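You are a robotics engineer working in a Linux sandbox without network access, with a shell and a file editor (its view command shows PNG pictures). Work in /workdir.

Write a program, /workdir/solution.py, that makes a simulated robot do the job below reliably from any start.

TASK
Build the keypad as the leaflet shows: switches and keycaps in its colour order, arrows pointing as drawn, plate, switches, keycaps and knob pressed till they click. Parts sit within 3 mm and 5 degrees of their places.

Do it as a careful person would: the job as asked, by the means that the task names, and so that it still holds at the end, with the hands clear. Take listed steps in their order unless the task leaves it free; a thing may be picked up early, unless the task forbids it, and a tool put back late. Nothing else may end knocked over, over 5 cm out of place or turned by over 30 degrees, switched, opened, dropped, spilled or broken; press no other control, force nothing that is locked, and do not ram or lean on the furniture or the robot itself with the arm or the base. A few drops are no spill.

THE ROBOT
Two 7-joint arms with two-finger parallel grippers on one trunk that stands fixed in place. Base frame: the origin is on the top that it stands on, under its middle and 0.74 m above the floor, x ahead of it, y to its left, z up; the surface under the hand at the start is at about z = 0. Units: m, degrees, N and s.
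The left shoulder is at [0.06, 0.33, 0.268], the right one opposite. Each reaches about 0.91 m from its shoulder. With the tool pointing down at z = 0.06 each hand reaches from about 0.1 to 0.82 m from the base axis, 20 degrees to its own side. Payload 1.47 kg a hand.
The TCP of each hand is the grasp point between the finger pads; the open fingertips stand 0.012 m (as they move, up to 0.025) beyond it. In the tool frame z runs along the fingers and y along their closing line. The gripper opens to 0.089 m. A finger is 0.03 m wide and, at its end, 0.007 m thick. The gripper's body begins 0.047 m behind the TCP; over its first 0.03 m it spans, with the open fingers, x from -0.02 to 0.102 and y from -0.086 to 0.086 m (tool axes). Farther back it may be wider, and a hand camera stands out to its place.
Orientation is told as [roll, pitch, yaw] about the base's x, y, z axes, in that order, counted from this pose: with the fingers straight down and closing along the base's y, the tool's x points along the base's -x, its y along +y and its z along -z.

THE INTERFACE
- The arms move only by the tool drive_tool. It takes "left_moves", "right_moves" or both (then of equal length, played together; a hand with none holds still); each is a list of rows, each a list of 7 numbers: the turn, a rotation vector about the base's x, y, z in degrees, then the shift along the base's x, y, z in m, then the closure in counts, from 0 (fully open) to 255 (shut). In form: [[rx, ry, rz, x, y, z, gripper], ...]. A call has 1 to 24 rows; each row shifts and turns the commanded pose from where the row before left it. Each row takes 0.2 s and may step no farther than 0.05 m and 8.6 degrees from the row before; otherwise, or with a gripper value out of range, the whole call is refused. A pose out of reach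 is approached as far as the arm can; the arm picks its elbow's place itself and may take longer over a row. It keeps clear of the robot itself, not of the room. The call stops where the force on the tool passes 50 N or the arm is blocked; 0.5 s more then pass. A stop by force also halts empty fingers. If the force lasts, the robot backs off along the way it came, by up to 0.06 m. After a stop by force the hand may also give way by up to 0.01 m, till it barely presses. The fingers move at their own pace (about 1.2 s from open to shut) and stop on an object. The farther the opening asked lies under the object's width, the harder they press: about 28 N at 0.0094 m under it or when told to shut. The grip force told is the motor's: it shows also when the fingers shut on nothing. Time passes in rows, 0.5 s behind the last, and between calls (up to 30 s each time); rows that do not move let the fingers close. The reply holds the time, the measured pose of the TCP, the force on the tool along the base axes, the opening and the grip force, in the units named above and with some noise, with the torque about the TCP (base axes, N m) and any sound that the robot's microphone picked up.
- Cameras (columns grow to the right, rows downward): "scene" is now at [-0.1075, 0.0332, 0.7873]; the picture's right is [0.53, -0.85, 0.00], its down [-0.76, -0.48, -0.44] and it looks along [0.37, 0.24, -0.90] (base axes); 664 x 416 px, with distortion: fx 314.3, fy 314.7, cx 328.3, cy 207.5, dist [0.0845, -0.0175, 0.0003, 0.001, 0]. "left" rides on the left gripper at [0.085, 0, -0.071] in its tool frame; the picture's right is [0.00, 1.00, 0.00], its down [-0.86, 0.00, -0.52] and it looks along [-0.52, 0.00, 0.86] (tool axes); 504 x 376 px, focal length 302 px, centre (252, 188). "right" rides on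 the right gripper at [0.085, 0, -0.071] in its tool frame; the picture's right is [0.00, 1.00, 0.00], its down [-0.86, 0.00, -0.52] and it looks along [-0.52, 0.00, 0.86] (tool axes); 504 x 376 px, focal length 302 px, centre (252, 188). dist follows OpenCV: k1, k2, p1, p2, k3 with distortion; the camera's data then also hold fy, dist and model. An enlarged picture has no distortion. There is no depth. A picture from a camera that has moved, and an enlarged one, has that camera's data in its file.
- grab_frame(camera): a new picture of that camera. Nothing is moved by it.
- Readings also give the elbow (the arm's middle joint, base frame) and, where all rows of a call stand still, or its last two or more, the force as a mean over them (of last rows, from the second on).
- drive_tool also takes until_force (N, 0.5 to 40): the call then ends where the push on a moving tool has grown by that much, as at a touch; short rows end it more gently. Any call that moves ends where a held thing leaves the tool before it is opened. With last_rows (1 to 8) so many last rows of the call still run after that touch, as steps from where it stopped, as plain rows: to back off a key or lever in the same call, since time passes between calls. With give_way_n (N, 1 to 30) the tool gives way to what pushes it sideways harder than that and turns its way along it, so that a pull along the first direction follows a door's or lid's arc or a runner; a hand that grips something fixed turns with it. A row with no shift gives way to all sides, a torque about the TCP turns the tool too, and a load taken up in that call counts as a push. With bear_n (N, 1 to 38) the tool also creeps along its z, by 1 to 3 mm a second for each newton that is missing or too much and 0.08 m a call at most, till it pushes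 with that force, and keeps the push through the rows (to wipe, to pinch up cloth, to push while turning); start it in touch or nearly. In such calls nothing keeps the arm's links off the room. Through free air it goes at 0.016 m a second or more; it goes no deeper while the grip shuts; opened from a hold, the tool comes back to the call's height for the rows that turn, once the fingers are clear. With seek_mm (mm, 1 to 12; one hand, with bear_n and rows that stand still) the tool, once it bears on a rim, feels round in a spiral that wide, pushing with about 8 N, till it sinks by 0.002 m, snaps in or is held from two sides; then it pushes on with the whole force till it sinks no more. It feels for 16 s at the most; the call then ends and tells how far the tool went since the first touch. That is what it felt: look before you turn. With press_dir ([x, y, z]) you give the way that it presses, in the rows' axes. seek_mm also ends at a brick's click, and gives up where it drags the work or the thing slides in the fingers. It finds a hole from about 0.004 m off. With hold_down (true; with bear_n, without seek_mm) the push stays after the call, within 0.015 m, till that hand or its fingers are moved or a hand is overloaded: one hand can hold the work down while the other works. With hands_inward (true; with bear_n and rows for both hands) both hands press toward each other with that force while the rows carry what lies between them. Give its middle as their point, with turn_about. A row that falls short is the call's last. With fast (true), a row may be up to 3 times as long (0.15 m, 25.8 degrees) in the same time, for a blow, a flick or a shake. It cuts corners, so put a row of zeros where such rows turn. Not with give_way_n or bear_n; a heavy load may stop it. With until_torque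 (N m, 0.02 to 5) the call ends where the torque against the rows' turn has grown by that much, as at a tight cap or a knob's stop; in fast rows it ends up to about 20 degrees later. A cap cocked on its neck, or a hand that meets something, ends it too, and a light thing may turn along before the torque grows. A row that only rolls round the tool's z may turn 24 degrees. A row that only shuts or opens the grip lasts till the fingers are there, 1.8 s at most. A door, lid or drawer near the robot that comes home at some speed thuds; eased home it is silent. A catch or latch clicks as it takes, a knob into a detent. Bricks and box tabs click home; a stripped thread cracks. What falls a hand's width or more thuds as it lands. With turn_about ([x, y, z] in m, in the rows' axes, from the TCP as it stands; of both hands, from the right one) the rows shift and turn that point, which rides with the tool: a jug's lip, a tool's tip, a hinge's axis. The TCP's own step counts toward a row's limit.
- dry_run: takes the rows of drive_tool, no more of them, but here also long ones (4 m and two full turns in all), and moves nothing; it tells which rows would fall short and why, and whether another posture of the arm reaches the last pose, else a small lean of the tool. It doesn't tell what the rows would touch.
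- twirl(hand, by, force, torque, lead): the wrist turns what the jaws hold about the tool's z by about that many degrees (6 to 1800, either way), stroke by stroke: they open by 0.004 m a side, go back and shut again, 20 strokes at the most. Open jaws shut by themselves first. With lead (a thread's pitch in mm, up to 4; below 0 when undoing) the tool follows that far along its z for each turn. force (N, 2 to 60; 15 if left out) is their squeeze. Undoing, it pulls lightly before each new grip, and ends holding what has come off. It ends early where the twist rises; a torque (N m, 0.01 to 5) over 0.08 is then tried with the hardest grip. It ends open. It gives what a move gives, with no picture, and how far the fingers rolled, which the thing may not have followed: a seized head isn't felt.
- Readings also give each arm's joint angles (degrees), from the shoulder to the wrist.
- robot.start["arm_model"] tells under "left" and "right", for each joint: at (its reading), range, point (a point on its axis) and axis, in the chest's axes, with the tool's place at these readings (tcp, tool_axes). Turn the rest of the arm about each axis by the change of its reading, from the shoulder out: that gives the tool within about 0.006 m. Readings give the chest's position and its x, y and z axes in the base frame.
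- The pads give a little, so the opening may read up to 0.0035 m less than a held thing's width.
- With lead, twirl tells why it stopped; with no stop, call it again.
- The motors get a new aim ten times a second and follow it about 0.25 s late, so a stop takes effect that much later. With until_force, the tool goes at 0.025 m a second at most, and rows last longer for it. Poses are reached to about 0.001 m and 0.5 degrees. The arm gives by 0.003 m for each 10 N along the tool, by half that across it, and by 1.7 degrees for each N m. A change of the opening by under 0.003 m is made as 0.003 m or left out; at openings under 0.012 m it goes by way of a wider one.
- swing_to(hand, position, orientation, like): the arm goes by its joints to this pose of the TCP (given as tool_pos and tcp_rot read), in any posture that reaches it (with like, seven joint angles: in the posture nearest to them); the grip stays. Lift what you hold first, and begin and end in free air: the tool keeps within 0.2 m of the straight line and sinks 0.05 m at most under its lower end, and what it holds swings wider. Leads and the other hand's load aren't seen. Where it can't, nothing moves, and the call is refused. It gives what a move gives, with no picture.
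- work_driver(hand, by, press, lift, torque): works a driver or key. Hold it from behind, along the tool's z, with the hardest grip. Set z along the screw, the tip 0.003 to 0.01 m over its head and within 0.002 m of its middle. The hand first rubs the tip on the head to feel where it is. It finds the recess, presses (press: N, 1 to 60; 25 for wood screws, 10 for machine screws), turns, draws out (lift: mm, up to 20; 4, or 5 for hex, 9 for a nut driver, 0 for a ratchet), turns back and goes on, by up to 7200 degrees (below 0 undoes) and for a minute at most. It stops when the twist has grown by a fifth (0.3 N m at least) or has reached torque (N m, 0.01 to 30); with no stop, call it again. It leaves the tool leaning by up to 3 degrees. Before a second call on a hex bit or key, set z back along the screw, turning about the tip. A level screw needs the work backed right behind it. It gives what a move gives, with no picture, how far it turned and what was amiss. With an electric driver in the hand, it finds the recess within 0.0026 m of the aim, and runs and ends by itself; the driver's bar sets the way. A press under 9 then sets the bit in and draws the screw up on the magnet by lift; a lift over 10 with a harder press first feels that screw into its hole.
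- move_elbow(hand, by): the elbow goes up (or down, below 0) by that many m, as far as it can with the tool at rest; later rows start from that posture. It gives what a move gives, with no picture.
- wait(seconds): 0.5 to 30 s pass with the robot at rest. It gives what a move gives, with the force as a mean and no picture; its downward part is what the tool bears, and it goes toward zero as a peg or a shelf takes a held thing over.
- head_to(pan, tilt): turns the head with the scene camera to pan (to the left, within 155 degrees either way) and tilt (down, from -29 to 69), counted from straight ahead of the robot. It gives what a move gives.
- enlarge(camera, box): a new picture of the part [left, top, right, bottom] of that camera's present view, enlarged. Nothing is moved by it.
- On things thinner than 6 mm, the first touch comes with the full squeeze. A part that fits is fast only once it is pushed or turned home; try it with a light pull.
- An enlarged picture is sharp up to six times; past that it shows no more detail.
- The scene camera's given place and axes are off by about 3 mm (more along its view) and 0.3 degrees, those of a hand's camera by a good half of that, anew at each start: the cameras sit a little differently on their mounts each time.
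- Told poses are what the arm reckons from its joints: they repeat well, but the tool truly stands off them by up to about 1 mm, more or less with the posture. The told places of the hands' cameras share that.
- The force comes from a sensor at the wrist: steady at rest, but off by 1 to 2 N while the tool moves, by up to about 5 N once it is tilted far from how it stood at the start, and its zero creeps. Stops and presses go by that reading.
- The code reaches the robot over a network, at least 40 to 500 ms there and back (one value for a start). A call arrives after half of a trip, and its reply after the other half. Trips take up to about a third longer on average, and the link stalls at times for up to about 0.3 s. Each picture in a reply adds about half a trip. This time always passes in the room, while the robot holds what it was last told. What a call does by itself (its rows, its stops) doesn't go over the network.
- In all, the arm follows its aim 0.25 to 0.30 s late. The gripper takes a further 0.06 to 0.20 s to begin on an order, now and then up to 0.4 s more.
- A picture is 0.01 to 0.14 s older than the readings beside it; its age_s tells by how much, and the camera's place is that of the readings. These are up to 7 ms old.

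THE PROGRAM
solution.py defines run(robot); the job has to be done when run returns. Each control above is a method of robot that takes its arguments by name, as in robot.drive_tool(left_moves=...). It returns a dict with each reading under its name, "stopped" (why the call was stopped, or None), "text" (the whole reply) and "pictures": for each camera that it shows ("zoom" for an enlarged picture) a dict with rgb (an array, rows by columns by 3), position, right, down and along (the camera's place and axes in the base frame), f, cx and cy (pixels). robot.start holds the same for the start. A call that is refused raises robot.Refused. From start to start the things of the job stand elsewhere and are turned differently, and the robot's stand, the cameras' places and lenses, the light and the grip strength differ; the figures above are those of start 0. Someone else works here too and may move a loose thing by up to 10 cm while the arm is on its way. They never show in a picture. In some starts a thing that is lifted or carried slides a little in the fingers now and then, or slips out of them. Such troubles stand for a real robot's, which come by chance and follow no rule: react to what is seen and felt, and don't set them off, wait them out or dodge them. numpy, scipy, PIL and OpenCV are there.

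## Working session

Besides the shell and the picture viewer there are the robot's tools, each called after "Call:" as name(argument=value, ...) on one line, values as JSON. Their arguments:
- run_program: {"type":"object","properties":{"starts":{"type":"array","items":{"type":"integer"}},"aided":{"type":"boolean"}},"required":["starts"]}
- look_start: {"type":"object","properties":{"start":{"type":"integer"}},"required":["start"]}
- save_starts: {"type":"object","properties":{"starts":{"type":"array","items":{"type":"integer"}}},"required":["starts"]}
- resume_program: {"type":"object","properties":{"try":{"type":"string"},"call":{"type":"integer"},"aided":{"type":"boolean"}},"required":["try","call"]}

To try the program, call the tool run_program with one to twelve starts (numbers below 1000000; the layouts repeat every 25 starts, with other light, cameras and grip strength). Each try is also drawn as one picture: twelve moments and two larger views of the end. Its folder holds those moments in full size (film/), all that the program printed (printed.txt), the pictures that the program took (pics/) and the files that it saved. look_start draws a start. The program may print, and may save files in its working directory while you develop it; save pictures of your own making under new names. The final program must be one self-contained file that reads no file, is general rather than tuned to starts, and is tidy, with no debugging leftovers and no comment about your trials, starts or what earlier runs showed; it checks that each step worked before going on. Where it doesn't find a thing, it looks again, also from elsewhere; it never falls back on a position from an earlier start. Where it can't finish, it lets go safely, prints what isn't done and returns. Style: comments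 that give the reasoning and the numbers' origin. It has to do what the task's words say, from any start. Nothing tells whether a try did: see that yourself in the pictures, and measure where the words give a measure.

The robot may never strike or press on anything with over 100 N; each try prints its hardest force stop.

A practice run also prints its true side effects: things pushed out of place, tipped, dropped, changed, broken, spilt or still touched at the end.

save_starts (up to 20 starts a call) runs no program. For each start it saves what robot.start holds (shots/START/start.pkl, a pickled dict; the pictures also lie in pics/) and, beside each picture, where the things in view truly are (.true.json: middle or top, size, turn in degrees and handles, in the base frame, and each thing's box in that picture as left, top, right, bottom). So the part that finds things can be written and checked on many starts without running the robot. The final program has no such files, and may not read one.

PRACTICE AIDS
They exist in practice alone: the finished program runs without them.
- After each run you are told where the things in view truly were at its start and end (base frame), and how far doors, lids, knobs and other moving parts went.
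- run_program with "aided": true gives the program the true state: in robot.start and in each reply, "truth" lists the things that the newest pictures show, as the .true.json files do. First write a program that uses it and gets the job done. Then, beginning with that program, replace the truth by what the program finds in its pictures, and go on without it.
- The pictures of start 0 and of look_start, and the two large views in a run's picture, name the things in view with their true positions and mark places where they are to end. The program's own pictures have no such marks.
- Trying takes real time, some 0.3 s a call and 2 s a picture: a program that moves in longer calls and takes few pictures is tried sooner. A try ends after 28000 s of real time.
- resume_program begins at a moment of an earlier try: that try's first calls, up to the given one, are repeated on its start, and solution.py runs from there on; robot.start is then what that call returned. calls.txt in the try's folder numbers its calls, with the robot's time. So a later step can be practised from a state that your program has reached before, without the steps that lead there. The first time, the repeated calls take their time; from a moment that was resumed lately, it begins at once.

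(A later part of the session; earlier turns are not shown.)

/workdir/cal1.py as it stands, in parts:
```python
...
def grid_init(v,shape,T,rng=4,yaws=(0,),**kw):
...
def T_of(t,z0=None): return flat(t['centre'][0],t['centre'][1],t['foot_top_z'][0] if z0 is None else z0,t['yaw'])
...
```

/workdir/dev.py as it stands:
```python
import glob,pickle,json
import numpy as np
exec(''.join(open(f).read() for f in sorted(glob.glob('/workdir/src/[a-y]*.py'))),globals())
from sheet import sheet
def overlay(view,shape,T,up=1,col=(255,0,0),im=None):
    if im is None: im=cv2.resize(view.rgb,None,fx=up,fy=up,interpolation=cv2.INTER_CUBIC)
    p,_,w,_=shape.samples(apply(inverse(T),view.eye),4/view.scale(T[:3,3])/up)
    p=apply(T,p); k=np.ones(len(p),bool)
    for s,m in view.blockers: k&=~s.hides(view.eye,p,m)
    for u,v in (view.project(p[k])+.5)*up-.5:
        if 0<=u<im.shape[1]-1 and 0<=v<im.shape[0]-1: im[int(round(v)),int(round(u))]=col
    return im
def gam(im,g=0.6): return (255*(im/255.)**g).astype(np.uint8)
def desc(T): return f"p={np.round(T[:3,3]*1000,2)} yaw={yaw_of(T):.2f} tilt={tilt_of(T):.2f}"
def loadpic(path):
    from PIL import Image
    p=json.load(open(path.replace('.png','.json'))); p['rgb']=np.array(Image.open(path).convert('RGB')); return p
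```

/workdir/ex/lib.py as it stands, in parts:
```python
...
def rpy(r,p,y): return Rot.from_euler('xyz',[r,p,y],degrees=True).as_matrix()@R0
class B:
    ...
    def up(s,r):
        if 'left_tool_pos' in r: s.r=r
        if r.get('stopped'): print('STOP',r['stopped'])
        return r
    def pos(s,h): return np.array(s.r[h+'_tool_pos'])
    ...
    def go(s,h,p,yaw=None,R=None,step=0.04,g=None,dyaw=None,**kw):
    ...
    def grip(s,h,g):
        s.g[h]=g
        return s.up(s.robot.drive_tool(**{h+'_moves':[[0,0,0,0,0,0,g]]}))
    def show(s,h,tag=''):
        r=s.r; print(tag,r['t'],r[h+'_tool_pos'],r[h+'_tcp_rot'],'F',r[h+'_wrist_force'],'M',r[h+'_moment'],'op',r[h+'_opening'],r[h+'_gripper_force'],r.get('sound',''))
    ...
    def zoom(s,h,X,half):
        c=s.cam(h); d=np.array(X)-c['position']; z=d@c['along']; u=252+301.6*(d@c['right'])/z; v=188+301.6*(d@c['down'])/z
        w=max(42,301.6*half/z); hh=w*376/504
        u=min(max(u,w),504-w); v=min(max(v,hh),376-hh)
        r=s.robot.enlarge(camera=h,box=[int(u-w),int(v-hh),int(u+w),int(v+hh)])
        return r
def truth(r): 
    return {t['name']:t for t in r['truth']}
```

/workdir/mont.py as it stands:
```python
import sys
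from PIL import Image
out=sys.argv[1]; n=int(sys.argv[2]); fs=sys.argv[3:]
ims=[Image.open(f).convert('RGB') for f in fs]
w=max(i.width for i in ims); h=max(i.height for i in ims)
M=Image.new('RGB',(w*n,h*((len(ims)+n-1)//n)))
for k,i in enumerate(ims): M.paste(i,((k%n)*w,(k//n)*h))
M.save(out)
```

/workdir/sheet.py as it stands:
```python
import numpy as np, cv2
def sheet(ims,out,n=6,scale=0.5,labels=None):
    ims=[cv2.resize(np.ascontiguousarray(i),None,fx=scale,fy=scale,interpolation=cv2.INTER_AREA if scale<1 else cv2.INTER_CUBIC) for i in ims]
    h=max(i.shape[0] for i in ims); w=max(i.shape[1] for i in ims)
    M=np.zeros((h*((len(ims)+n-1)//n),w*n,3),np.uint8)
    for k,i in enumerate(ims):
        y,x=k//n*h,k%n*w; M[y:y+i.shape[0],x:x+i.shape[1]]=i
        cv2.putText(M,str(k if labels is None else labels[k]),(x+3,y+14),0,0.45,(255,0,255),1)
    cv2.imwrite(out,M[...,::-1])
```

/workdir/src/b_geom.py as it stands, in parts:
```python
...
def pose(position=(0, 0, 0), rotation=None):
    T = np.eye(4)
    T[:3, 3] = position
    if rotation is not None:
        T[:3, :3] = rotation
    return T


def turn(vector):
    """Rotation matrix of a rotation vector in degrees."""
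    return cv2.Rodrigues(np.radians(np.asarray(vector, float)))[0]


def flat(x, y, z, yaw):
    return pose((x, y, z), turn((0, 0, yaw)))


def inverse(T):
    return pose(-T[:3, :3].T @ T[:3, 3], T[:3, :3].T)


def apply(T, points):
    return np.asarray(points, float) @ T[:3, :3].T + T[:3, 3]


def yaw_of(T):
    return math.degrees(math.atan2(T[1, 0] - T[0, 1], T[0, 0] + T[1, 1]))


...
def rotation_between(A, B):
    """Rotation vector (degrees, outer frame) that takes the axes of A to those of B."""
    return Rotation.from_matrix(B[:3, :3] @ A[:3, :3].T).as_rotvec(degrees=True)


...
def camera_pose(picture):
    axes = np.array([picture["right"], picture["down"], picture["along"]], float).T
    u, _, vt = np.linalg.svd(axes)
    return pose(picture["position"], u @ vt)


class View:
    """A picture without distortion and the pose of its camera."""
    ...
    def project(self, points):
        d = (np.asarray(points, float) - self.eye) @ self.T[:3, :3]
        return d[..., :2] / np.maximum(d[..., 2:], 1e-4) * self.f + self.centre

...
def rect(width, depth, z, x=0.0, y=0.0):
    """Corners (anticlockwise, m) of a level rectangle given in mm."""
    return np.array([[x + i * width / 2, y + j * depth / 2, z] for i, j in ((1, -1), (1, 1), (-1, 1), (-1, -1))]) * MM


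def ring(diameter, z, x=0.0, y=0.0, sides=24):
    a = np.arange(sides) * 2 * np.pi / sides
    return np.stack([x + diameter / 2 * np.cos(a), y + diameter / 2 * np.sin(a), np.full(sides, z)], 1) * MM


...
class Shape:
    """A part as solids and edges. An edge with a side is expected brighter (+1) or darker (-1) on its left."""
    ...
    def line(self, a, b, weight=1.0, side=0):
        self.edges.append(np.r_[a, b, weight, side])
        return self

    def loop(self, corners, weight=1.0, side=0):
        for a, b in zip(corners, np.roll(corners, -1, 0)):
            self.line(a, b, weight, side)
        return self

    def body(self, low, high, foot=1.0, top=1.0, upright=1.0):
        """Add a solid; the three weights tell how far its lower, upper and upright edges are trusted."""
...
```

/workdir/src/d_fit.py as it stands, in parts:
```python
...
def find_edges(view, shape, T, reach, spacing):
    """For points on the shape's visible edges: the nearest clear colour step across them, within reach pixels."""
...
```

View /workdir/v/a.png

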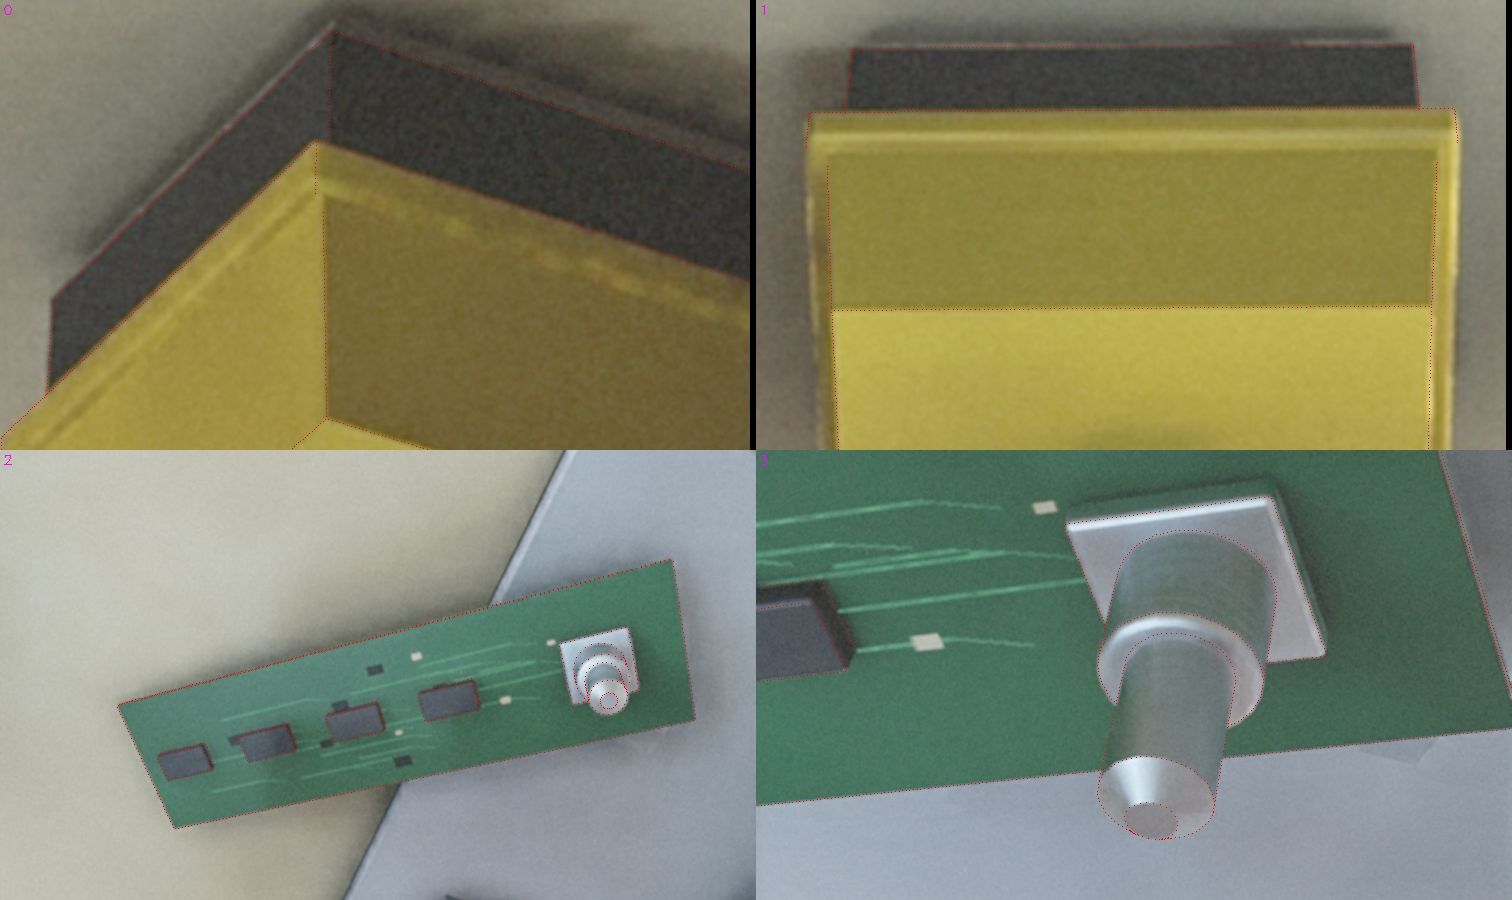

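View /workdir/v/b.png

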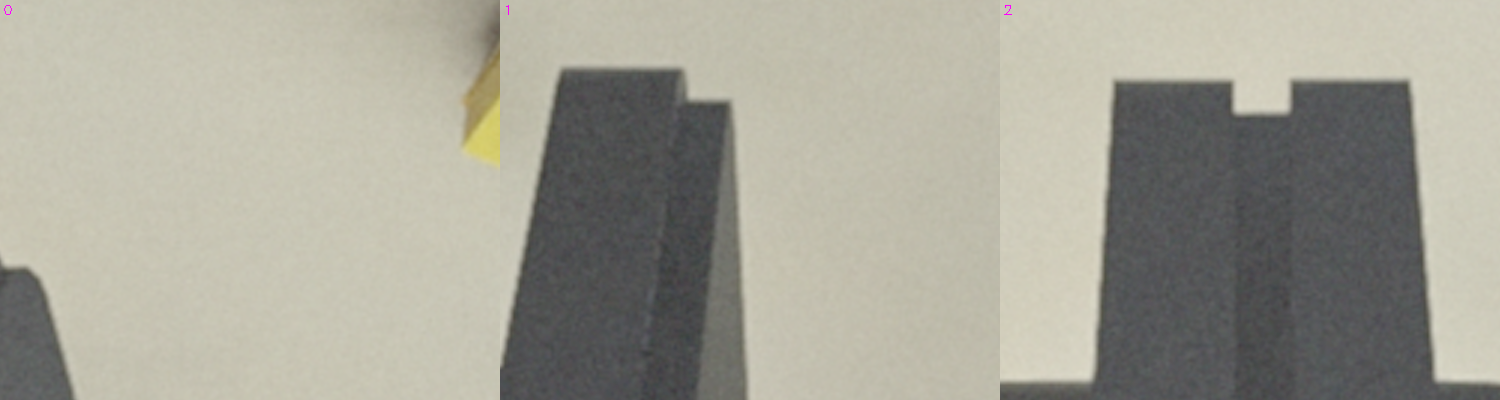

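```bash
cd /workdir
cat > ex/e4.py <<'E'
def run(robot):
    b=B(robot); T=truth(robot.start); idx=[]
    rng=np.random.default_rng(0)
    b.go('left',[0.16,0.66,0.25],0); print(b.r['left_joint angles'])
    h='right'
    P=np.array(T['switch plate']['centre'])
    def fing(h):
        r=robot.enlarge(camera=h,box=[72,110,432,378-2]); idx.append(dict(name='finger',hand=h,pic=r['pictures']['zoom'],pos=b.pos(h),R=b.R(h)))
    def plate_views(h,yaws):
        cur=0
        b.go(h,[P[0],P[1],0.12],0)
        for yaw in yaws:
            b.go(h,[P[0],P[1],0.12],dyaw=yaw-cur); cur=yaw
            for tilt in (0,15):
                R=rpy(0,tilt,yaw); b.go(h,P-R[:,0]*0.02-R[:,2]*0.065,R=R); b.up(robot.wait(seconds=0.5))
                r=b.zoom(h,P,0.08); idx.append(dict(name='plate',hand=h,pic=r['pictures']['zoom'],pos=b.pos(h),R=b.R(h),truth=T['switch plate']))
            b.go(h,[P[0],P[1],0.12],yaw)
        b.go(h,[P[0],P[1],0.12],dyaw=-cur)
    def touch(h):
        b.grip(h,255); X=P+[0.016,0,0]
        b.go(h,[X[0],X[1],0.05],0)
        b.go(h,[X[0],X[1],0.0465])
        for k in range(9):
            b.up(robot.drive_tool(**{h+'_moves':[[0,0,0,0,0,-0.0007,255],[0]*6+[255],[0]*6+[255]]})); b.show(h,'touch')
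            idx.append(dict(name='touch',hand=h,pos=b.pos(h),F=b.r[h+'_mean force']))
        b.go(h,[X[0],X[1],0.12],g=0); b.grip(h,0)
    b.go(h,[0.2,-0.12,0.2],0); b.go(h,[0.22,0.12,0.10],0); fing(h)
    # fine positioning
    for k in range(3):
        goal=np.array([0.25,0.1,0.07])+rng.uniform(-.03,.03,3)*[1,1,.3]
        for j in range(4):
            b.go(h,goal,0); print('fine',k,j,np.round((b.pos(h)-goal)*1000,1),b.r[h+'_tcp_rot'])
            if j==0: b.up(robot.wait(seconds=1)); print('  waited',np.round((b.pos(h)-goal)*1000,1))
    plate_views(h,(0,-80,-160,-250)); touch(h)
    b.go(h,[0.28,0.1,0.12],0); b.go(h,[0.28,-0.27,0.28],-20); print(b.r['right_joint angles'])
    h='left'
    b.go(h,[0.34,0.45,0.2],0); b.go(h,[0.3,0.15,0.2],0); b.go(h,[0.22,0.12,0.10],0); fing(h)
    plate_views(h,(0,80,160,250)); touch(h)
    pickle.dump(idx,open('cal.pkl','wb'))
E
cat ex/lib.py ex/e4.py > solution.py
```

```text
(no output)
```

Call:
run_program(starts=[0,7,8], aided=true)

```text
start 0: the program ran to its end; ended at 146 s after 123 calls; force stops 0; side effects: none; picture: runs/009_start0/film.png
truly, at the start (base frame, m): keypad case middle [0.371, 0.168, 0.01], turned 180.0 degrees; keypad board middle [0.193, 0.045, 0.019], turned 38.0 degrees; switch plate middle [0.315, 0.027, 0.017], turned -92.0 degrees; red key switch middle [0.225, 0.275, 0.008], turned 83.0 degrees; blue key switch middle [0.149, 0.145, 0.008], turned 142.0 degrees; brown key switch middle [0.181, 0.222, 0.008], turned 28.0 degrees; yellow key switch middle [0.252, 0.2, 0.008], turned -101.0 degrees; green keycap middle [0.305, 0.419, 0.012], turned -76.0 degrees; orange keycap middle [0.29, 0.528, 0.006], turned 170.0 degrees; purple keycap middle [0.049,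 0.205, 0.006], turned 142.0 degrees; teal keycap middle [0.253, 0.156, 0.006], turned -74.0 degrees; volume knob middle [0.36, 0.294, 0.008], turned -83.0 degrees; plate holder middle [0.315, 0.027, 0.007], turned -92.0 degrees; leaflet middle [0.555, 0.22, 0.133], turned -89.0 degrees; switch holder middle [0.244, 0.406, 0.003], turned -82.0 degrees; scrap tray middle [0.31, -0.14, 0.013], turned -90.0 degrees
truly, at the end (base frame, m): keypad case middle [0.371, 0.168, 0.01], turned 180.0 degrees; keypad board middle [0.193, 0.045, 0.019], turned 38.0 degrees; switch plate middle [0.315, 0.027, 0.017], turned -92.0 degrees; red key switch middle [0.225, 0.275, 0.008], turned 83.0 degrees; blue key switch middle [0.149, 0.145, 0.008], turned 142.0 degrees; brown key switch middle [0.181, 0.222, 0.008], turned 28.0 degrees; yellow key switch middle [0.252, 0.2, 0.008], turned -101.0 degrees; green keycap middle [0.305, 0.419, 0.012], turned -76.0 degrees; orange keycap middle [0.29, 0.528, 0.006], turned 170.0 degrees; purple keycap middle [0.049, 0.205, 0.006], turned 142.0 degrees; teal keycap middle [0.253, 0.156, 0.006], turned -74.0 degrees; volume knob middle [0.36, 0.294, 0.008], turned -83.0 degrees; plate holder middle [0.315, 0.027, 0.007], turned -92.0 degrees; scrap tray middle [0.31, -0.14, 0.013], turned -90.0 degrees; new lens middle [0.2, -0.18, 0.012], turned -90.0 degrees; leaflet middle [0.555, 0.22, 0.133], turned -89.0 degrees
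0.0, 0.0]
  waited [0.2 0.  0.1]
fine 0 1 [0.1 0.  0.1] [0.0, 0.0, 0.0]
fine 0 2 [0.1 0.  0.1] [0.0, 0.0, -0.1]
fine 0 3 [ 0.2  0.  -0. ] [0.0, 0.0, 0.4]
fine 1 0 [-0.3  0.1 -0.7] [0.1, 0.1, -0.1]
  waited [-0.3  0.  -0.6]
fine 1 1 [-0.3  0.  -0.6] [0.1, 0.1, -0.1]
fine 1 2 [0.4 0.  0.6] [-0.3, -0.2, -0.1]
fine 1 3 [ 0.9  0.1 -0.6] [0.1, 0.0, 0.4]
fine 2 0 [-1.   0.4  0.5] [0.1, 0.1, 0.0]
  waited [-0.9 -0.1  0.2]
fine 2 1 [0.2 0.3 0. ] [0.1, 0.1, -0.1]
fine 2 2 [ 0.3 -0.4  0. ] [-0.3, -0.2, -0.1]
fine 2 3 [ 0.2 -0.1  0.1] [0.1, 0.0, 0.0]
touch 70.8 [0.331, 0.0268, 0.046] [0.1, 0.1, -0.2] F [0.0, -0.1, 0.2] M [0.02, 0.0, 0.0] op 0.0 20.0 
touch 72.0 [0.3311, 0.0269, 0.046] [0.1, 0.1, -0.2] F [0.0, 0.0, 0.1] M [0.01, 0.01, 0.0] op 0.0 20.3 
touch 73.2 [0.3309, 0.0268, 0.0447] [0.1, 0.1, -0.2] F [-0.1, 0.0, 0.1] M [0.0, -0.01, 0.0] op 0.0 19.7 
touch 74.4 [0.331, 0.0269, 0.0437] [0.1, 0.1, -0.2] F [0.0, -0.3, 0.2] M [0.05, -0.01, 0.0] op 0.0 20.1 
touch 75.6 [0.331, 0.0269, 0.0438] [0.1, 0.1, -0.2] F [-0.1, 0.0, 0.1] M [0.0, -0.01, 0.0] op 0.0 20.5 
touch 76.8 [0.3311, 0.0271, 0.0435] [0.1, 0.1, -0.2] F [-0.1, -0.1, 2.2] M [0.03, -0.01, 0.02] op 0.0 22.0 
touch 78.0 [0.3311, 0.0271, 0.0435] [0.1, 0.1, -0.2] F [-0.2, -0.5, 3.1] M [0.03, 0.03, 0.0] op 0.0 22.2 
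touch 79.3 [0.3311, 0.0271, 0.0435] [0.1, 0.2, -0.2] F [-0.8, -1.4, 5.3] M [0.0, 0.08, 0.0] op 0.0 22.1 
touch 80.5 [0.3312, 0.0272, 0.0434] [0.1, 0.2, -0.2] F [-1.4, -2.2, 7.7] M [-0.01, 0.1, 0.01] op 0.0 21.8 
[28.4, -52.6, -9.0, 148.5, -7.0, 83.5, -136.5]
touch 133.6 [0.3313, 0.0269, 0.047] [0.0, 0.3, -0.1] F [-0.4, -0.1, 0.0] M [0.01, -0.06, 0.0] op 0.0 21.7 
touch 134.8 [0.3312, 0.0268, 0.046] [0.0, 0.3, -0.1] F [-0.4, -0.1, 0.2] M [0.01, -0.06, 0.0] op 0.0 22.8 
touch 136.0 [0.3312, 0.0269, 0.045] [0.0, 0.3, -0.1] F [-0.5, -0.1, 0.1] M [0.02, -0.08, 0.0] op 0.0 21.9 
touch 137.2 [0.3311, 0.0269, 0.045] [0.0, 0.3, -0.1] F [-0.4, -0.3, 0.1] M [0.05, -0.07, 0.0] op 0.0 22.0 
touch 138.5 [0.3312, 0.0268, 0.0437] [0.0, 0.3, -0.1] F [-0.3, -0.1, 0.0] M [0.01, -0.06, 0.0] op 0.0 22.6 
touch 139.7 [0.3313, 0.0267, 0.0432] [0.0, 0.3, -0.1] F [-0.7, 0.2, 1.7] M [0.0, -0.04, 0.0] op 0.0 22.3 
touch 140.9 [0.3313, 0.0267, 0.0432] [0.0, 0.4, -0.1] F [-1.1, 0.6, 3.5] M [0.04, -0.01, 0.0] op 0.0 22.1 
touch 142.1 [0.3313, 0.0267, 0.0432] [0.0, 0.5, -0.1] F [-2.0, 1.6, 6.6] M [0.05, 0.02, 0.0] op 0.0 22.1 
touch 143.3 [0.3314, 0.0267, 0.0432] [0.0, 0.5, -0.1] F [-2.0, 1.6, 6.7] M [0.05, 0.01, -0.02] op 0.0 21.9

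start 7: the program ran to its end; ended at 179 s after 123 calls; force stops 0; side effects: none; picture: runs/009_start7/film.png
truly, at the start (base frame, m): keypad case middle [0.29, 0.224, 0.01], turned -85.0 degrees; keypad board middle [0.218, -0.041, 0.015], turned 92.0 degrees; switch plate middle [0.308, 0.042, 0.017], turned -97.0 degrees; red key switch middle [0.353, 0.231, 0.008], turned 94.0 degrees; blue key switch middle [0.396, 0.259, 0.008], turned 69.0 degrees; brown key switch middle [0.288, 0.433, 0.014], turned -118.0 degrees; yellow key switch middle [0.211, 0.267, 0.008], turned -152.0 degrees; green keycap middle [0.129, 0.252, 0.006], turned -30.0 degrees; purple keycap middle [0.105, 0.09, 0.006], turned 162.0 degrees; teal keycap middle [0.402, 0.194, 0.006], turned 91.0 degrees; volume knob middle [0.146, 0.116, 0.008], turned 115.0 degrees; plate holder middle [0.308, 0.042, 0.007], turned -97.0 degrees; leaflet middle [0.54, 0.226, 0.133], turned -90.0 degrees; switch holder middle [0.26, 0.411, 0.003], turned -76.0 degrees; scrap tray middle [0.31, -0.14, 0.013], turned -90.0 degrees; phone case pack middle [0.748, 0.016, 0.248], turned -90.0 degrees
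truly, at the end (base frame, m): keypad case middle [0.29, 0.224, 0.01], turned -85.0 degrees; keypad board middle [0.218, -0.041, 0.015], turned 91.0 degrees; switch plate middle [0.308, 0.042, 0.017], turned -97.0 degrees; red key switch middle [0.353, 0.231, 0.008], turned 94.0 degrees; blue key switch middle [0.396, 0.259, 0.008], turned 69.0 degrees; brown key switch middle [0.288, 0.433, 0.014], turned -118.0 degrees; yellow key switch middle [0.211, 0.267, 0.008], turned -152.0 degrees; green keycap middle [0.129, 0.252, 0.006], turned -30.0 degrees; purple keycap middle [0.105, 0.09, 0.006], turned 162.0 degrees; teal keycap middle [0.402, 0.194, 0.006], turned 91.0 degrees; volume knob middle [0.146, 0.116, 0.008], turned 115.0 degrees; plate holder middle [0.308, 0.042, 0.007], turned -97.0 degrees; scrap tray middle [0.31, -0.14, 0.013], turned -90.0 degrees; new lens middle [0.2, -0.18, 0.012], turned -90.0 degrees; leaflet middle [0.54, 0.226, 0.133], turned -90.0 degrees; clear dome middle [0.345, -0.453, 0.026], turned -90.0 degrees
]
  waited [ 0.1 -0.1  0.6]
fine 0 1 [ 0.1 -0.1  0.6] [0.0, 0.0, 0.0]
fine 0 2 [ 0.2  0.1 -0.4] [0.0, 0.0, 0.0]
fine 0 3 [ 0.2  0.1 -0.4] [0.0, 0.0, 0.0]
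fine 1 0 [-0.3  0.1  0.2] [-0.1, -0.1, -0.1]
  waited [-0.3 -0.1  0.6]
fine 1 1 [-0.3  0.2 -0.4] [0.0, 0.0, 0.0]
fine 1 2 [0.6 0.4 0.5] [0.0, 0.0, 0.0]
fine 1 3 [-0.5  0.2 -0.7] [0.0, 0.0, 0.0]
fine 2 0 [ 0.1 -0.6  0.6] [0.0, 0.1, 0.0]
  waited [ 0.3 -0.9  0.4]
fine 2 1 [0.2 0.2 0.3] [0.0, 0.0, 0.0]
fine 2 2 [ 0.1  0.1 -0.7] [0.0, 0.0, 0.0]
fine 2 3 [0.2 0.1 0.4] [0.0, 0.0, 0.0]
touch 84.5 [0.3241, 0.0424, 0.0463] [0.0, 0.0, 0.2] F [0.1, 0.1, -0.1] M [-0.01, 0.01, 0.0] op 0.0 20.7 
touch 86.0 [0.3244, 0.0424, 0.0454] [0.0, 0.0, 0.2] F [0.0, 0.1, 0.1] M [-0.02, -0.01, 0.0] op 0.0 21.2 
touch 87.6 [0.3244, 0.0424, 0.0455] [0.0, 0.0, 0.2] F [0.3, 0.1, 0.1] M [-0.02, 0.04, 0.01] op 0.0 20.9 
touch 89.1 [0.3242, 0.0426, 0.0443] [0.0, 0.0, 0.2] F [0.0, 0.1, -0.1] M [-0.01, 0.01, 0.01] op 0.0 20.5 
touch 90.6 [0.3242, 0.0428, 0.0433] [0.0, 0.0, 0.2] F [0.0, 0.0, 0.1] M [-0.01, 0.0, 0.0] op 0.0 20.9 
touch 92.1 [0.3242, 0.0428, 0.0433] [0.0, 0.0, 0.2] F [-0.1, 0.1, 0.1] M [-0.01, -0.02, 0.0] op 0.0 21.1 
touch 93.6 [0.3243, 0.043, 0.0432] [0.0, 0.0, 0.2] F [0.0, -0.2, 2.5] M [-0.01, 0.02, 0.01] op 0.0 22.3 
touch 95.1 [0.3243, 0.043, 0.0432] [0.0, 0.0, 0.2] F [-0.9, -1.5, 5.4] M [-0.04, 0.07, 0.01] op 0.0 21.8 
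touch 96.6 [0.3243, 0.043, 0.0432] [0.0, 0.0, 0.2] F [-1.0, -1.5, 5.4] M [-0.04, 0.05, 0.01] op 0.0 21.9 
[26.5, -52.4, -7.8, 148.8, -6.0, 83.4, -137.5]
touch 163.6 [0.3244, 0.0426, 0.0463] [-0.1, 0.0, 0.2] F [-0.2, -0.4, 0.1] M [0.06, -0.03, 0.01] op 0.0 17.6 
touch 165.1 [0.3247, 0.0416, 0.0451] [-0.1, 0.0, 0.2] F [-0.3, -0.1, -0.1] M [0.02, -0.05, 0.0] op 0.0 18.0 
touch 166.6 [0.3249, 0.0419, 0.044] [-0.1, 0.0, 0.2] F [-0.3, -0.1, 0.1] M [0.01, -0.04, 0.0] op 0.0 18.0 
touch 168.1 [0.3249, 0.0419, 0.044] [-0.1, 0.0, 0.2] F [-0.3, 0.1, -0.1] M [-0.01, -0.04, 0.0] op 0.0 17.7 
touch 169.6 [0.3249, 0.0419, 0.0436] [-0.1, 0.1, 0.2] F [-1.2, 0.6, 2.9] M [0.02, -0.04, 0.01] op 0.0 22.2 
touch 171.1 [0.3249, 0.0419, 0.0436] [-0.2, 0.0, 0.2] F [-0.6, -0.9, 2.8] M [0.0, -0.01, 0.02] op 0.0 22.1 
touch 172.6 [0.325, 0.0419, 0.0436] [-0.2, 0.1, 0.2] F [-1.5, 0.0, 6.1] M [0.04, 0.04, 0.01] op 0.0 21.8 
touch 174.2 [0.325, 0.0419, 0.0435] [-0.2, 0.2, 0.2] F [-2.6, 1.1, 9.7] M [0.06, 0.07, -0.01] op 0.0 21.7 
touch 175.7 [0.3251, 0.0419, 0.0435] [-0.2, 0.2, 0.2] F [-2.6, 1.2, 9.5] M [0.04, 0.06, -0.01] op 0.0 22.3

start 8: the program ran to its end; ended at 179 s after 123 calls; force stops 0; side effects: none; picture: runs/009_start8/film.png
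truly, at the start (base frame, m): keypad case middle [0.359, 0.181, 0.01], turned -159.0 degrees; keypad board middle [0.238, 0.153, 0.01], turned -67.0 degrees; switch plate middle [0.328, 0.018, 0.017], turned -87.0 degrees; red key switch middle [0.185, -0.02, 0.008], turned 98.0 degrees; green keycap middle [0.122, 0.256, 0.006], turned -96.0 degrees; orange keycap middle [0.412, 0.304, 0.01], turned 21.0 degrees; purple keycap middle [0.2, 0.241, 0.006], turned -95.0 degrees; teal keycap middle [0.404, 0.375, 0.012], turned -106.0 degrees; volume knob middle [0.172, 0.06, 0.008], turned -92.0 degrees; leaflet middle [0.567, 0.134, 0.133], turned -90.0 degrees; plate holder middle [0.328, 0.018, 0.007], turned -87.0 degrees; switch holder middle [0.301, 0.375, 0.003], turned -93.0 degrees; phone case pack middle [0.798, -0.034, 0.248], turned -90.0 degrees; scrap tray middle [0.36, -0.19, 0.013], turned -90.0 degrees; earphone pack middle [0.787, -0.187, 0.248], turned -90.0 degrees; holder pack middle [0.8, -0.034, 0.488], turned -90.0 degrees
truly, at the end (base frame, m): keypad case middle [0.359, 0.181, 0.01], turned -159.0 degrees; keypad board middle [0.171, 0.155, 0.01], turned -69.0 degrees; switch plate middle [0.328, 0.018, 0.017], turned -87.0 degrees; red key switch middle [0.185, -0.02, 0.008], turned 98.0 degrees; green keycap middle [0.122, 0.256, 0.006], turned -96.0 degrees; orange keycap middle [0.412, 0.304, 0.01], turned 21.0 degrees; purple keycap middle [0.2, 0.241, 0.006], turned -95.0 degrees; teal keycap middle [0.404, 0.375, 0.012], turned -106.0 degrees; volume knob middle [0.172, 0.06, 0.008], turned -92.0 degrees; plate holder middle [0.328, 0.018, 0.007], turned -87.0 degrees; scrap tray middle [0.36, -0.19, 0.013], turned -90.0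 degrees; leaflet middle [0.567, 0.134, 0.133], turned -90.0 degrees; new lens middle [0.25, -0.23, 0.012], turned -90.0 degrees; clear dome middle [0.395, -0.503, 0.026], turned -90.0 degrees; switch holder middle [0.301, 0.375, 0.003], turned -93.0 degrees; leaflet middle [0.599, -0.4, 0.133], turned -90.0 degrees
 0.0]
  waited [ 0.2 -0.6 -0.1]
fine 0 1 [ 0.2 -0.6 -0.1] [0.0, 0.0, 0.0]
fine 0 2 [-0.2  0.3 -0.2] [0.0, 0.0, 0.0]
fine 0 3 [-0.1  0.1  0.9] [0.0, 0.0, 0.0]
fine 1 0 [-0.3 -0.4 -0.8] [0.0, 0.0, 0.0]
  waited [-0.3 -0.5 -0.7]
fine 1 1 [0.7 0.6 0.3] [0.0, 0.1, 0.1]
fine 1 2 [-0.5  0.3  0.1] [0.1, 0.1, 0.1]
fine 1 3 [-0.2 -0.6 -0. ] [0.1, 0.1, 0.1]
fine 2 0 [-0.2 -0.1 -0.1] [-0.4, 0.0, -0.4]
  waited [ 0.  -0.4 -0.1]
fine 2 1 [0.3 0.7 0.1] [0.1, 0.1, 0.1]
fine 2 2 [-0.1 -0.5  0. ] [0.2, -0.4, 0.0]
fine 2 3 [0.3 0.5 0. ] [0.0, 0.1, 0.1]
touch 85.3 [0.3439, 0.0178, 0.046] [0.0, 0.1, -0.2] F [-0.2, 0.3, 0.2] M [-0.04, -0.02, 0.01] op 0.0 23.1 
touch 86.7 [0.3439, 0.0179, 0.0448] [0.0, 0.1, -0.2] F [0.3, 0.2, 0.0] M [-0.03, 0.06, 0.0] op 0.0 22.3 
touch 88.3 [0.3439, 0.0179, 0.0448] [0.0, 0.1, -0.2] F [0.1, 0.2, 0.4] M [-0.03, 0.03, 0.0] op 0.0 22.9 
touch 89.8 [0.3439, 0.0177, 0.0439] [0.0, 0.1, -0.2] F [0.3, 0.4, 0.5] M [-0.06, 0.05, 0.01] op 0.0 23.3 
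touch 91.2 [0.3442, 0.0176, 0.0434] [0.0, 0.1, -0.2] F [0.3, 0.1, 2.0] M [-0.04, 0.03, 0.01] op 0.0 22.3 
touch 92.7 [0.3442, 0.0176, 0.0434] [0.0, 0.1, -0.2] F [-0.3, -0.5, 3.3] M [-0.04, 0.01, -0.02] op 0.0 22.5 
touch 94.2 [0.3441, 0.0177, 0.0432] [0.0, 0.1, -0.2] F [-1.0, -1.3, 5.8] M [-0.09, 0.03, -0.01] op 0.0 22.1 
touch 95.7 [0.3441, 0.0177, 0.0432] [0.0, 0.1, -0.2] F [-0.8, -1.1, 5.4] M [-0.1, 0.05, 0.0] op 0.0 22.2 
touch 97.2 [0.3441, 0.0178, 0.0432] [-0.1, 0.1, -0.2] F [-1.5, -2.3, 7.9] M [-0.09, 0.1, -0.01] op 0.0 22.1 
[18.1, -51.7, -2.1, 148.4, -1.5, 83.5, -142.8]
touch 163.7 [0.3439, 0.0173, 0.0454] [0.0, 0.2, 0.0] F [0.5, -0.2, 0.1] M [0.01, 0.07, 0.02] op 0.0 21.9 
touch 165.1 [0.3439, 0.0173, 0.0454] [0.0, 0.2, 0.0] F [0.0, -0.3, -0.2] M [0.04, 0.0, 0.02] op 0.0 22.1 
touch 166.6 [0.3439, 0.0172, 0.0444] [0.0, 0.2, 0.0] F [0.3, -0.3, 0.1] M [0.03, 0.04, 0.02] op 0.0 22.3 
touch 168.1 [0.3434, 0.0182, 0.0434] [0.0, 0.2, 0.0] F [0.2, -0.2, 0.0] M [0.02, 0.02, 0.01] op 0.0 22.3 
touch 169.6 [0.3434, 0.0181, 0.0434] [0.0, 0.2, 0.0] F [0.4, -0.1, -0.2] M [0.01, 0.05, 0.01] op 0.0 22.3 
touch 171.1 [0.3435, 0.0181, 0.043] [0.0, 0.2, 0.0] F [-0.5, -0.1, 2.5] M [0.03, 0.0, 0.02] op 0.0 22.2 
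touch 172.6 [0.3435, 0.0181, 0.043] [0.0, 0.2, 0.0] F [-0.5, 0.4, 3.3] M [0.02, 0.06, 0.0] op 0.0 21.4 
touch 174.0 [0.3436, 0.0181, 0.043] [0.0, 0.3, 0.0] F [-1.4, 1.3, 6.7] M [0.04, 0.11, 0.02] op 0.0 22.1 
touch 175.5 [0.3436, 0.0181, 0.043] [0.0, 0.4, 0.0] F [-2.3, 2.2, 9.2] M [0.07, 0.15, -0.02] op 0.0 22.3
```

```bash
cd /workdir
cat > cal5.py <<'E'
from cal3 import *
R0=np.diag([-1.,1,-1])
def plate():
    s=Shape(); s.body(rect(130,50.13,0),rect(130,50.13,5),foot=.5)
    for k in range(4): s.loop(rect(14.07,14.07,5,-45+k*19.03),1,-1)
    s.loop(ring(10.17,5,40),1,-1)
    for x in (-1,1): s.loop(ring(4.3,5,x*60.4),1,-1)
    return s
OUT=[]
for st in (0,7,8):
  D=pickle.load(open(f'runs/009_start{st}/cal.pkl','rb'))
  for h in ('right','left'):
    E=[d for d in D if d['hand']==h]; PV=[d for d in E if d['name']=='plate']
    Cs=[inverse(pose(d['pos'],d['R']))@camera_pose(d['pic']) for d in PV]
    C=pose(np.mean([c[:3,3] for c in Cs],0),Rotation.from_matrix([c[:3,:3] for c in Cs]).mean().as_matrix())
    obs=[]
    for d in PV:
        v=View(d['pic']); T,q=grid_init(v,plate(),T_of(d['truth']),rng=3); T,q=fit(v,plate(),T)
        obs.append((v.T@inverse(C),inverse(v.T)@T,q))
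    def res(x):
        Cc=pose(C[:3,3]+x[:3]*MM,turn(x[3:6])@C[:3,:3]); r=[]
        for Tt,Pc,q in obs:
            W=Tt@Cc@Pc; P=flat(*(x[6:9]*MM),x[9])
            r+=list((W[:3,3]-P[:3,3])/MM/0.2)+list(rotation_between(P,W)/[.15,.15,.05])
        r.append((x[8]-14)/0.3)
        return np.array(r)
    t=PV[0]['truth']; s=least_squares(res,np.r_[np.zeros(6),t['centre'][0]/MM,t['centre'][1]/MM,14,t['yaw']]); x=s.x
    Cc=pose(C[:3,3]+x[:3]*MM,turn(x[3:6])@C[:3,:3])
    tz=[d['pos'][2] for d in E if d['name']=='touch' and d['F'][2]>1.5][0]
    print(st,h,'told',np.round(C[:3,3]/MM,1),'cal',np.round(Cc[:3,3]/MM,2),'rot',np.round(x[3:6],2),'plate',np.round(x[6:],1),'rms',round(np.sqrt(np.mean(s.fun**2)),2),'minq',round(min(o[2] for o in obs),2),'tip',round(tz/MM-x[8]-5,2))
    f=[d for d in E if d['name']=='finger'][0]
    OUT.append(dict(pic=f['pic'],C=C,Cc=Cc,tip=tz/MM-x[8]-5))
pickle.dump(OUT,open('fing.pkl','wb'))
sheet([gam(o['pic']['rgb'],.5)[130:280,20:170] for o in OUT],'v/a.png',6,1.7)
E
python3 cal5.py
```

```text
0 right told [ 85.1  -0.1 -70.2] cal [ 84.33  -0.21 -70.88] rot [-0.21  0.01  0.38] plate [314.2  28.4  13.9 -92.7] rms 0.55 minq 0.96 tip 24.56
0 left told [ 85.2  -0.5 -70.4] cal [ 91.68 -12.27 -72.87] rot [ -0.02   0.1  -11.71] plate [321.5  47.2  14.  -80.5] rms 0.14 minq 0.85 tip 24.2
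7 right told [ 85.3   0.2 -70.1] cal [ 83.84   0.43 -72.46] rot [0.01 0.15 0.09] plate [309.4  42.8  13.9 -96.9] rms 0.43 minq 0.96 tip 24.27
7 left told [ 85.    0.1 -70.2] cal [-20.43 -87.14 -68.93] rot [  0.06  -0.27 -97.01] plate [300.1 173.   14.    0.3] rms 0.16 minq 0.89 tip 24.6
8 right told [ 85.2  -0.1 -70.1] cal [ 84.91   1.28 -71.47] rot [0.22 0.07 0.19] plate [326.7  19.   14.  -87.7] rms 0.57 minq 0.97 tip 24.42
8 left told [ 85.8  -0.1 -69.9] cal [323.86 -30.54 -71.29] rot [ 0.37  0.03 -0.26] plate [ 87.2 -14.3  14.  -87.5] rms 0.05 minq 0.69 tip 24.0
```

View /workdir/v/a.png

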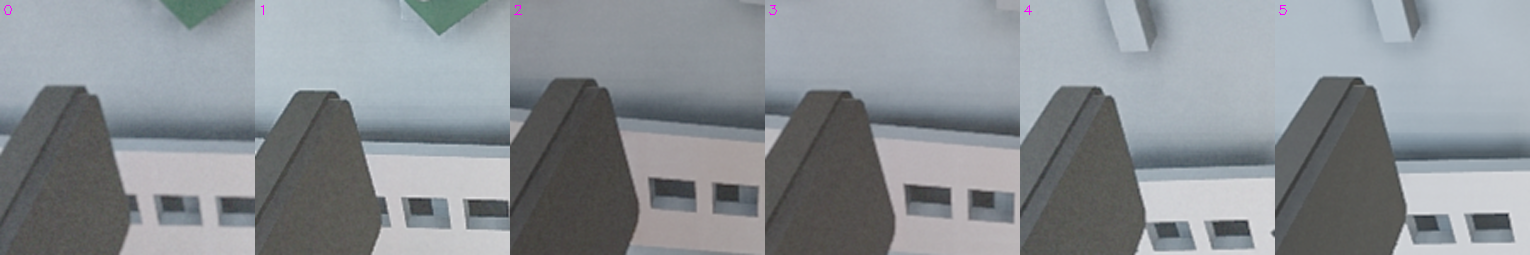

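```bash
cd /workdir; python3 - <<'E'
from dev import *
np.set_printoptions(suppress=True)
D=pickle.load(open('runs/009_start0/cal.pkl','rb'))
for d in D:
    if d['name']=='plate': print(d['hand'],d['pos'],round(yaw_of(pose(rotation=d['R']@np.diag([-1,1,-1]))),1))
E
grep -n STOP runs/009_start0/printed.txt | cut -c1-200; sed -n 66,80p runs/009_start0/calls.txt
```

```text
right [0.3346 0.0269 0.0819] 0.1
right [0.3511 0.0272 0.0753] 0.1
right [0.3185 0.0075 0.0825] -80.0
right [ 0.3214 -0.0089  0.0744] -79.8
right [0.2957 0.02   0.0821] -159.8
right [0.2816 0.0148 0.0752] -159.9
right [0.3079 0.0462 0.0814] 110.0
right [0.3028 0.0607 0.0752] 110.0
left [0.2403 0.0998 0.1043] 0.4
left [0.2403 0.0998 0.1043] 0.4
left [0.2403 0.0998 0.1043] 0.4
left [0.2403 0.0998 0.1043] 0.4
left [0.2403 0.0998 0.1043] 0.4
left [0.2403 0.0998 0.1043] 0.4
left [0.2406 0.0989 0.1041] -0.6
left [0.2406 0.0989 0.1041] -0.6
66 80.5 s drive_tool
67 82.0 s drive_tool
68 82.9 s drive_tool
69 84.1 s drive_tool
70 87.7 s drive_tool
71 90.7 s drive_tool
72 93.8 s drive_tool
73 95.3 s drive_tool
74 95.4 s enlarge
75 96.2 s drive_tool
76 97.1 s drive_tool
77 97.9 s drive_tool
78 98.9 s wait
79 99.0 s enlarge
80 99.8 s drive_tool
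```

```bash
cd /workdir; ls runs/009_start0/film; python3 mont.py v/a.png 3 runs/009_start0/film/{06,07,08}*.png; python3 -c "
from PIL import Image
i=Image.open('v/a.png'); print(i.size); i.resize((1500,int(i.height*1500/i.width))).save('v/a.png')"
```

```text
00_0s.png
01_13s.png
02_24s.png
03_41s.png
04_52s.png
05_63s.png
06_74s.png
07_88s.png
08_99s.png
09_117s.png
10_132s.png
11_146s.png
(1920, 400)
```

View /workdir/v/a.png

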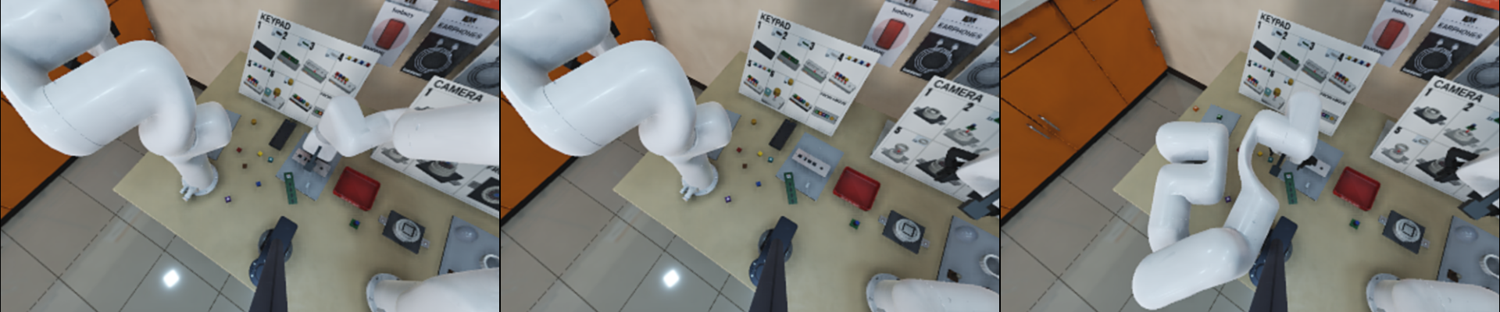

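```bash
cd /workdir; cat > cal6.py <<'E'
from cal3 import *
O=pickle.load(open('fing.pkl','rb'))
def fing(P):
    s=Shape()
    for y in (-1,1):
        L=lambda a,b,side: s.line(np.array(a)*[1,y,1]*MM,np.array(b)*[1,y,1]*MM,1,side*y)
        L((-10,44.4,P['zp']),(10,44.4,P['zp']),P['s1'])
        L((15,P['yo'],-4),(15,P['yo'],7),P['s2'])
        L((P['xt'],46.6,11.2),(P['xt'],50.6,11.2),P['s3'])
        L((P['xb'],44.4,-8),(P['xb'],44.4,5),P['s4'])
    return s
P=dict(zp=10.5,yo=51.6,xt=14.5,xb=-15,s1=0,s2=0,s3=0,s4=0)
V=[View(o['pic'],o['Cc']) for o in O[::2]]
def meas(v,sh,T=np.eye(4),reach=8):
    pts,pix,n,off,w,tr=find_edges(v,sh,T,reach,5); return pts,pix,n,off,tr
for it,reach in enumerate((8,5,4,3)):
    for k,sel in (('zp',lambda p:(abs(abs(p[:,1])-.0444)<1e-5)&(abs(p[:,2]-P['zp']*MM)<1e-6)),('yo',lambda p:abs(p[:,0]-.015)<1e-6),('xt',lambda p:abs(p[:,2]-.0112)<1e-6),('xb',lambda p:abs(p[:,0]-P['xb']*MM)<1e-6)):
        ds=[]
        for v in V:
            pts,pix,n,off,tr=meas(v,fing(P),reach=reach); m=sel(pts)
            ax={'zp':[0,0,1],'xt':[1,0,0],'xb':[1,0,0]}.get(k); d=np.array(ax)*np.ones((len(pts),1)) if ax else np.c_[0*off,np.sign(pts[:,1]),0*off]
            g=np.sum((v.project(pts+d*1e-5)-pix)*n,1)/1e-2
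            ds.append([np.median((off/g)[m&(pts[:,1]*s>0)]) for s in(-1,1)])
        P[k]+=np.mean(ds)
        if it==3: print(k,round(P[k],2),np.round(ds,2).tolist())
ims=[]
for o in O:
    v=View(o['pic'],o['C']); T,q=fit(v,fing(P),np.eye(4),firm=(.004,.004,.004,.01,.01,.05),reaches=(14,10,6,4,3))
    C=inverse(T)@o['C']; print(np.round(C[:3,3]/MM,2),np.round(o['Cc'][:3,3]/MM,2),np.round(rotation_between(o['C'],C),2),round(q,2))
    ims.append(gam(overlay(v,fing(P),T,2),.5)[300:600,60:360])
    if o is O[0]:
        for i,e in enumerate(fing(P).edges[4:]):
            a,b=v.project(apply(T,e[:3])),v.project(apply(T,e[3:6])); t=(b-a)/np.linalg.norm(b-a); n=np.array([t[1],-t[0]]); m=(a+b)/2
            g=lambda p:int(v.rgb[int(p[1]),int(p[0])].sum())
            print('side',i,g(m+4*n)-g(m-4*n))
sheet(ims,'v/a.png',6,.8)
E
python3 cal6.py
```

```text
zp 10.99 [[-0.31, 0.48], [0.2, -0.42], [-0.36, 0.4]]
yo 52.14 [[0.44, -0.47], [-0.14, 0.21], [0.34, -0.38]]
xt 14.95 [[0.43, -0.29], [-0.07, -0.01], [0.17, -0.25]]
xb -14.28 [[1.2, -0.97], [-0.37, 0.3], [0.69, -0.87]]
[ 84.33  -0.19 -70.97] [ 84.33  -0.21 -70.88] [-0.    0.    0.01] 0.97
side 0 305
side 1 -296
side 2 269
side 3 341
[ 86.85   1.48 -72.92] [ 91.68 -12.27 -72.87] [-0.    0.    0.01] 0.99
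[ 84.     0.11 -72.14] [ 83.84   0.43 -72.46] [-0.  0.  0.] 0.99
[ 83.86  -1.17 -69.24] [-20.43 -87.14 -68.93] [ 0. -0. -0.] 0.98
[ 85.04   0.87 -71.37] [ 84.91   1.28 -71.47] [ 0.    0.   -0.01] 0.96
[ 83.41  -0.5  -71.27] [323.86 -30.54 -71.29] [ 0.   -0.   -0.02] 0.86
```

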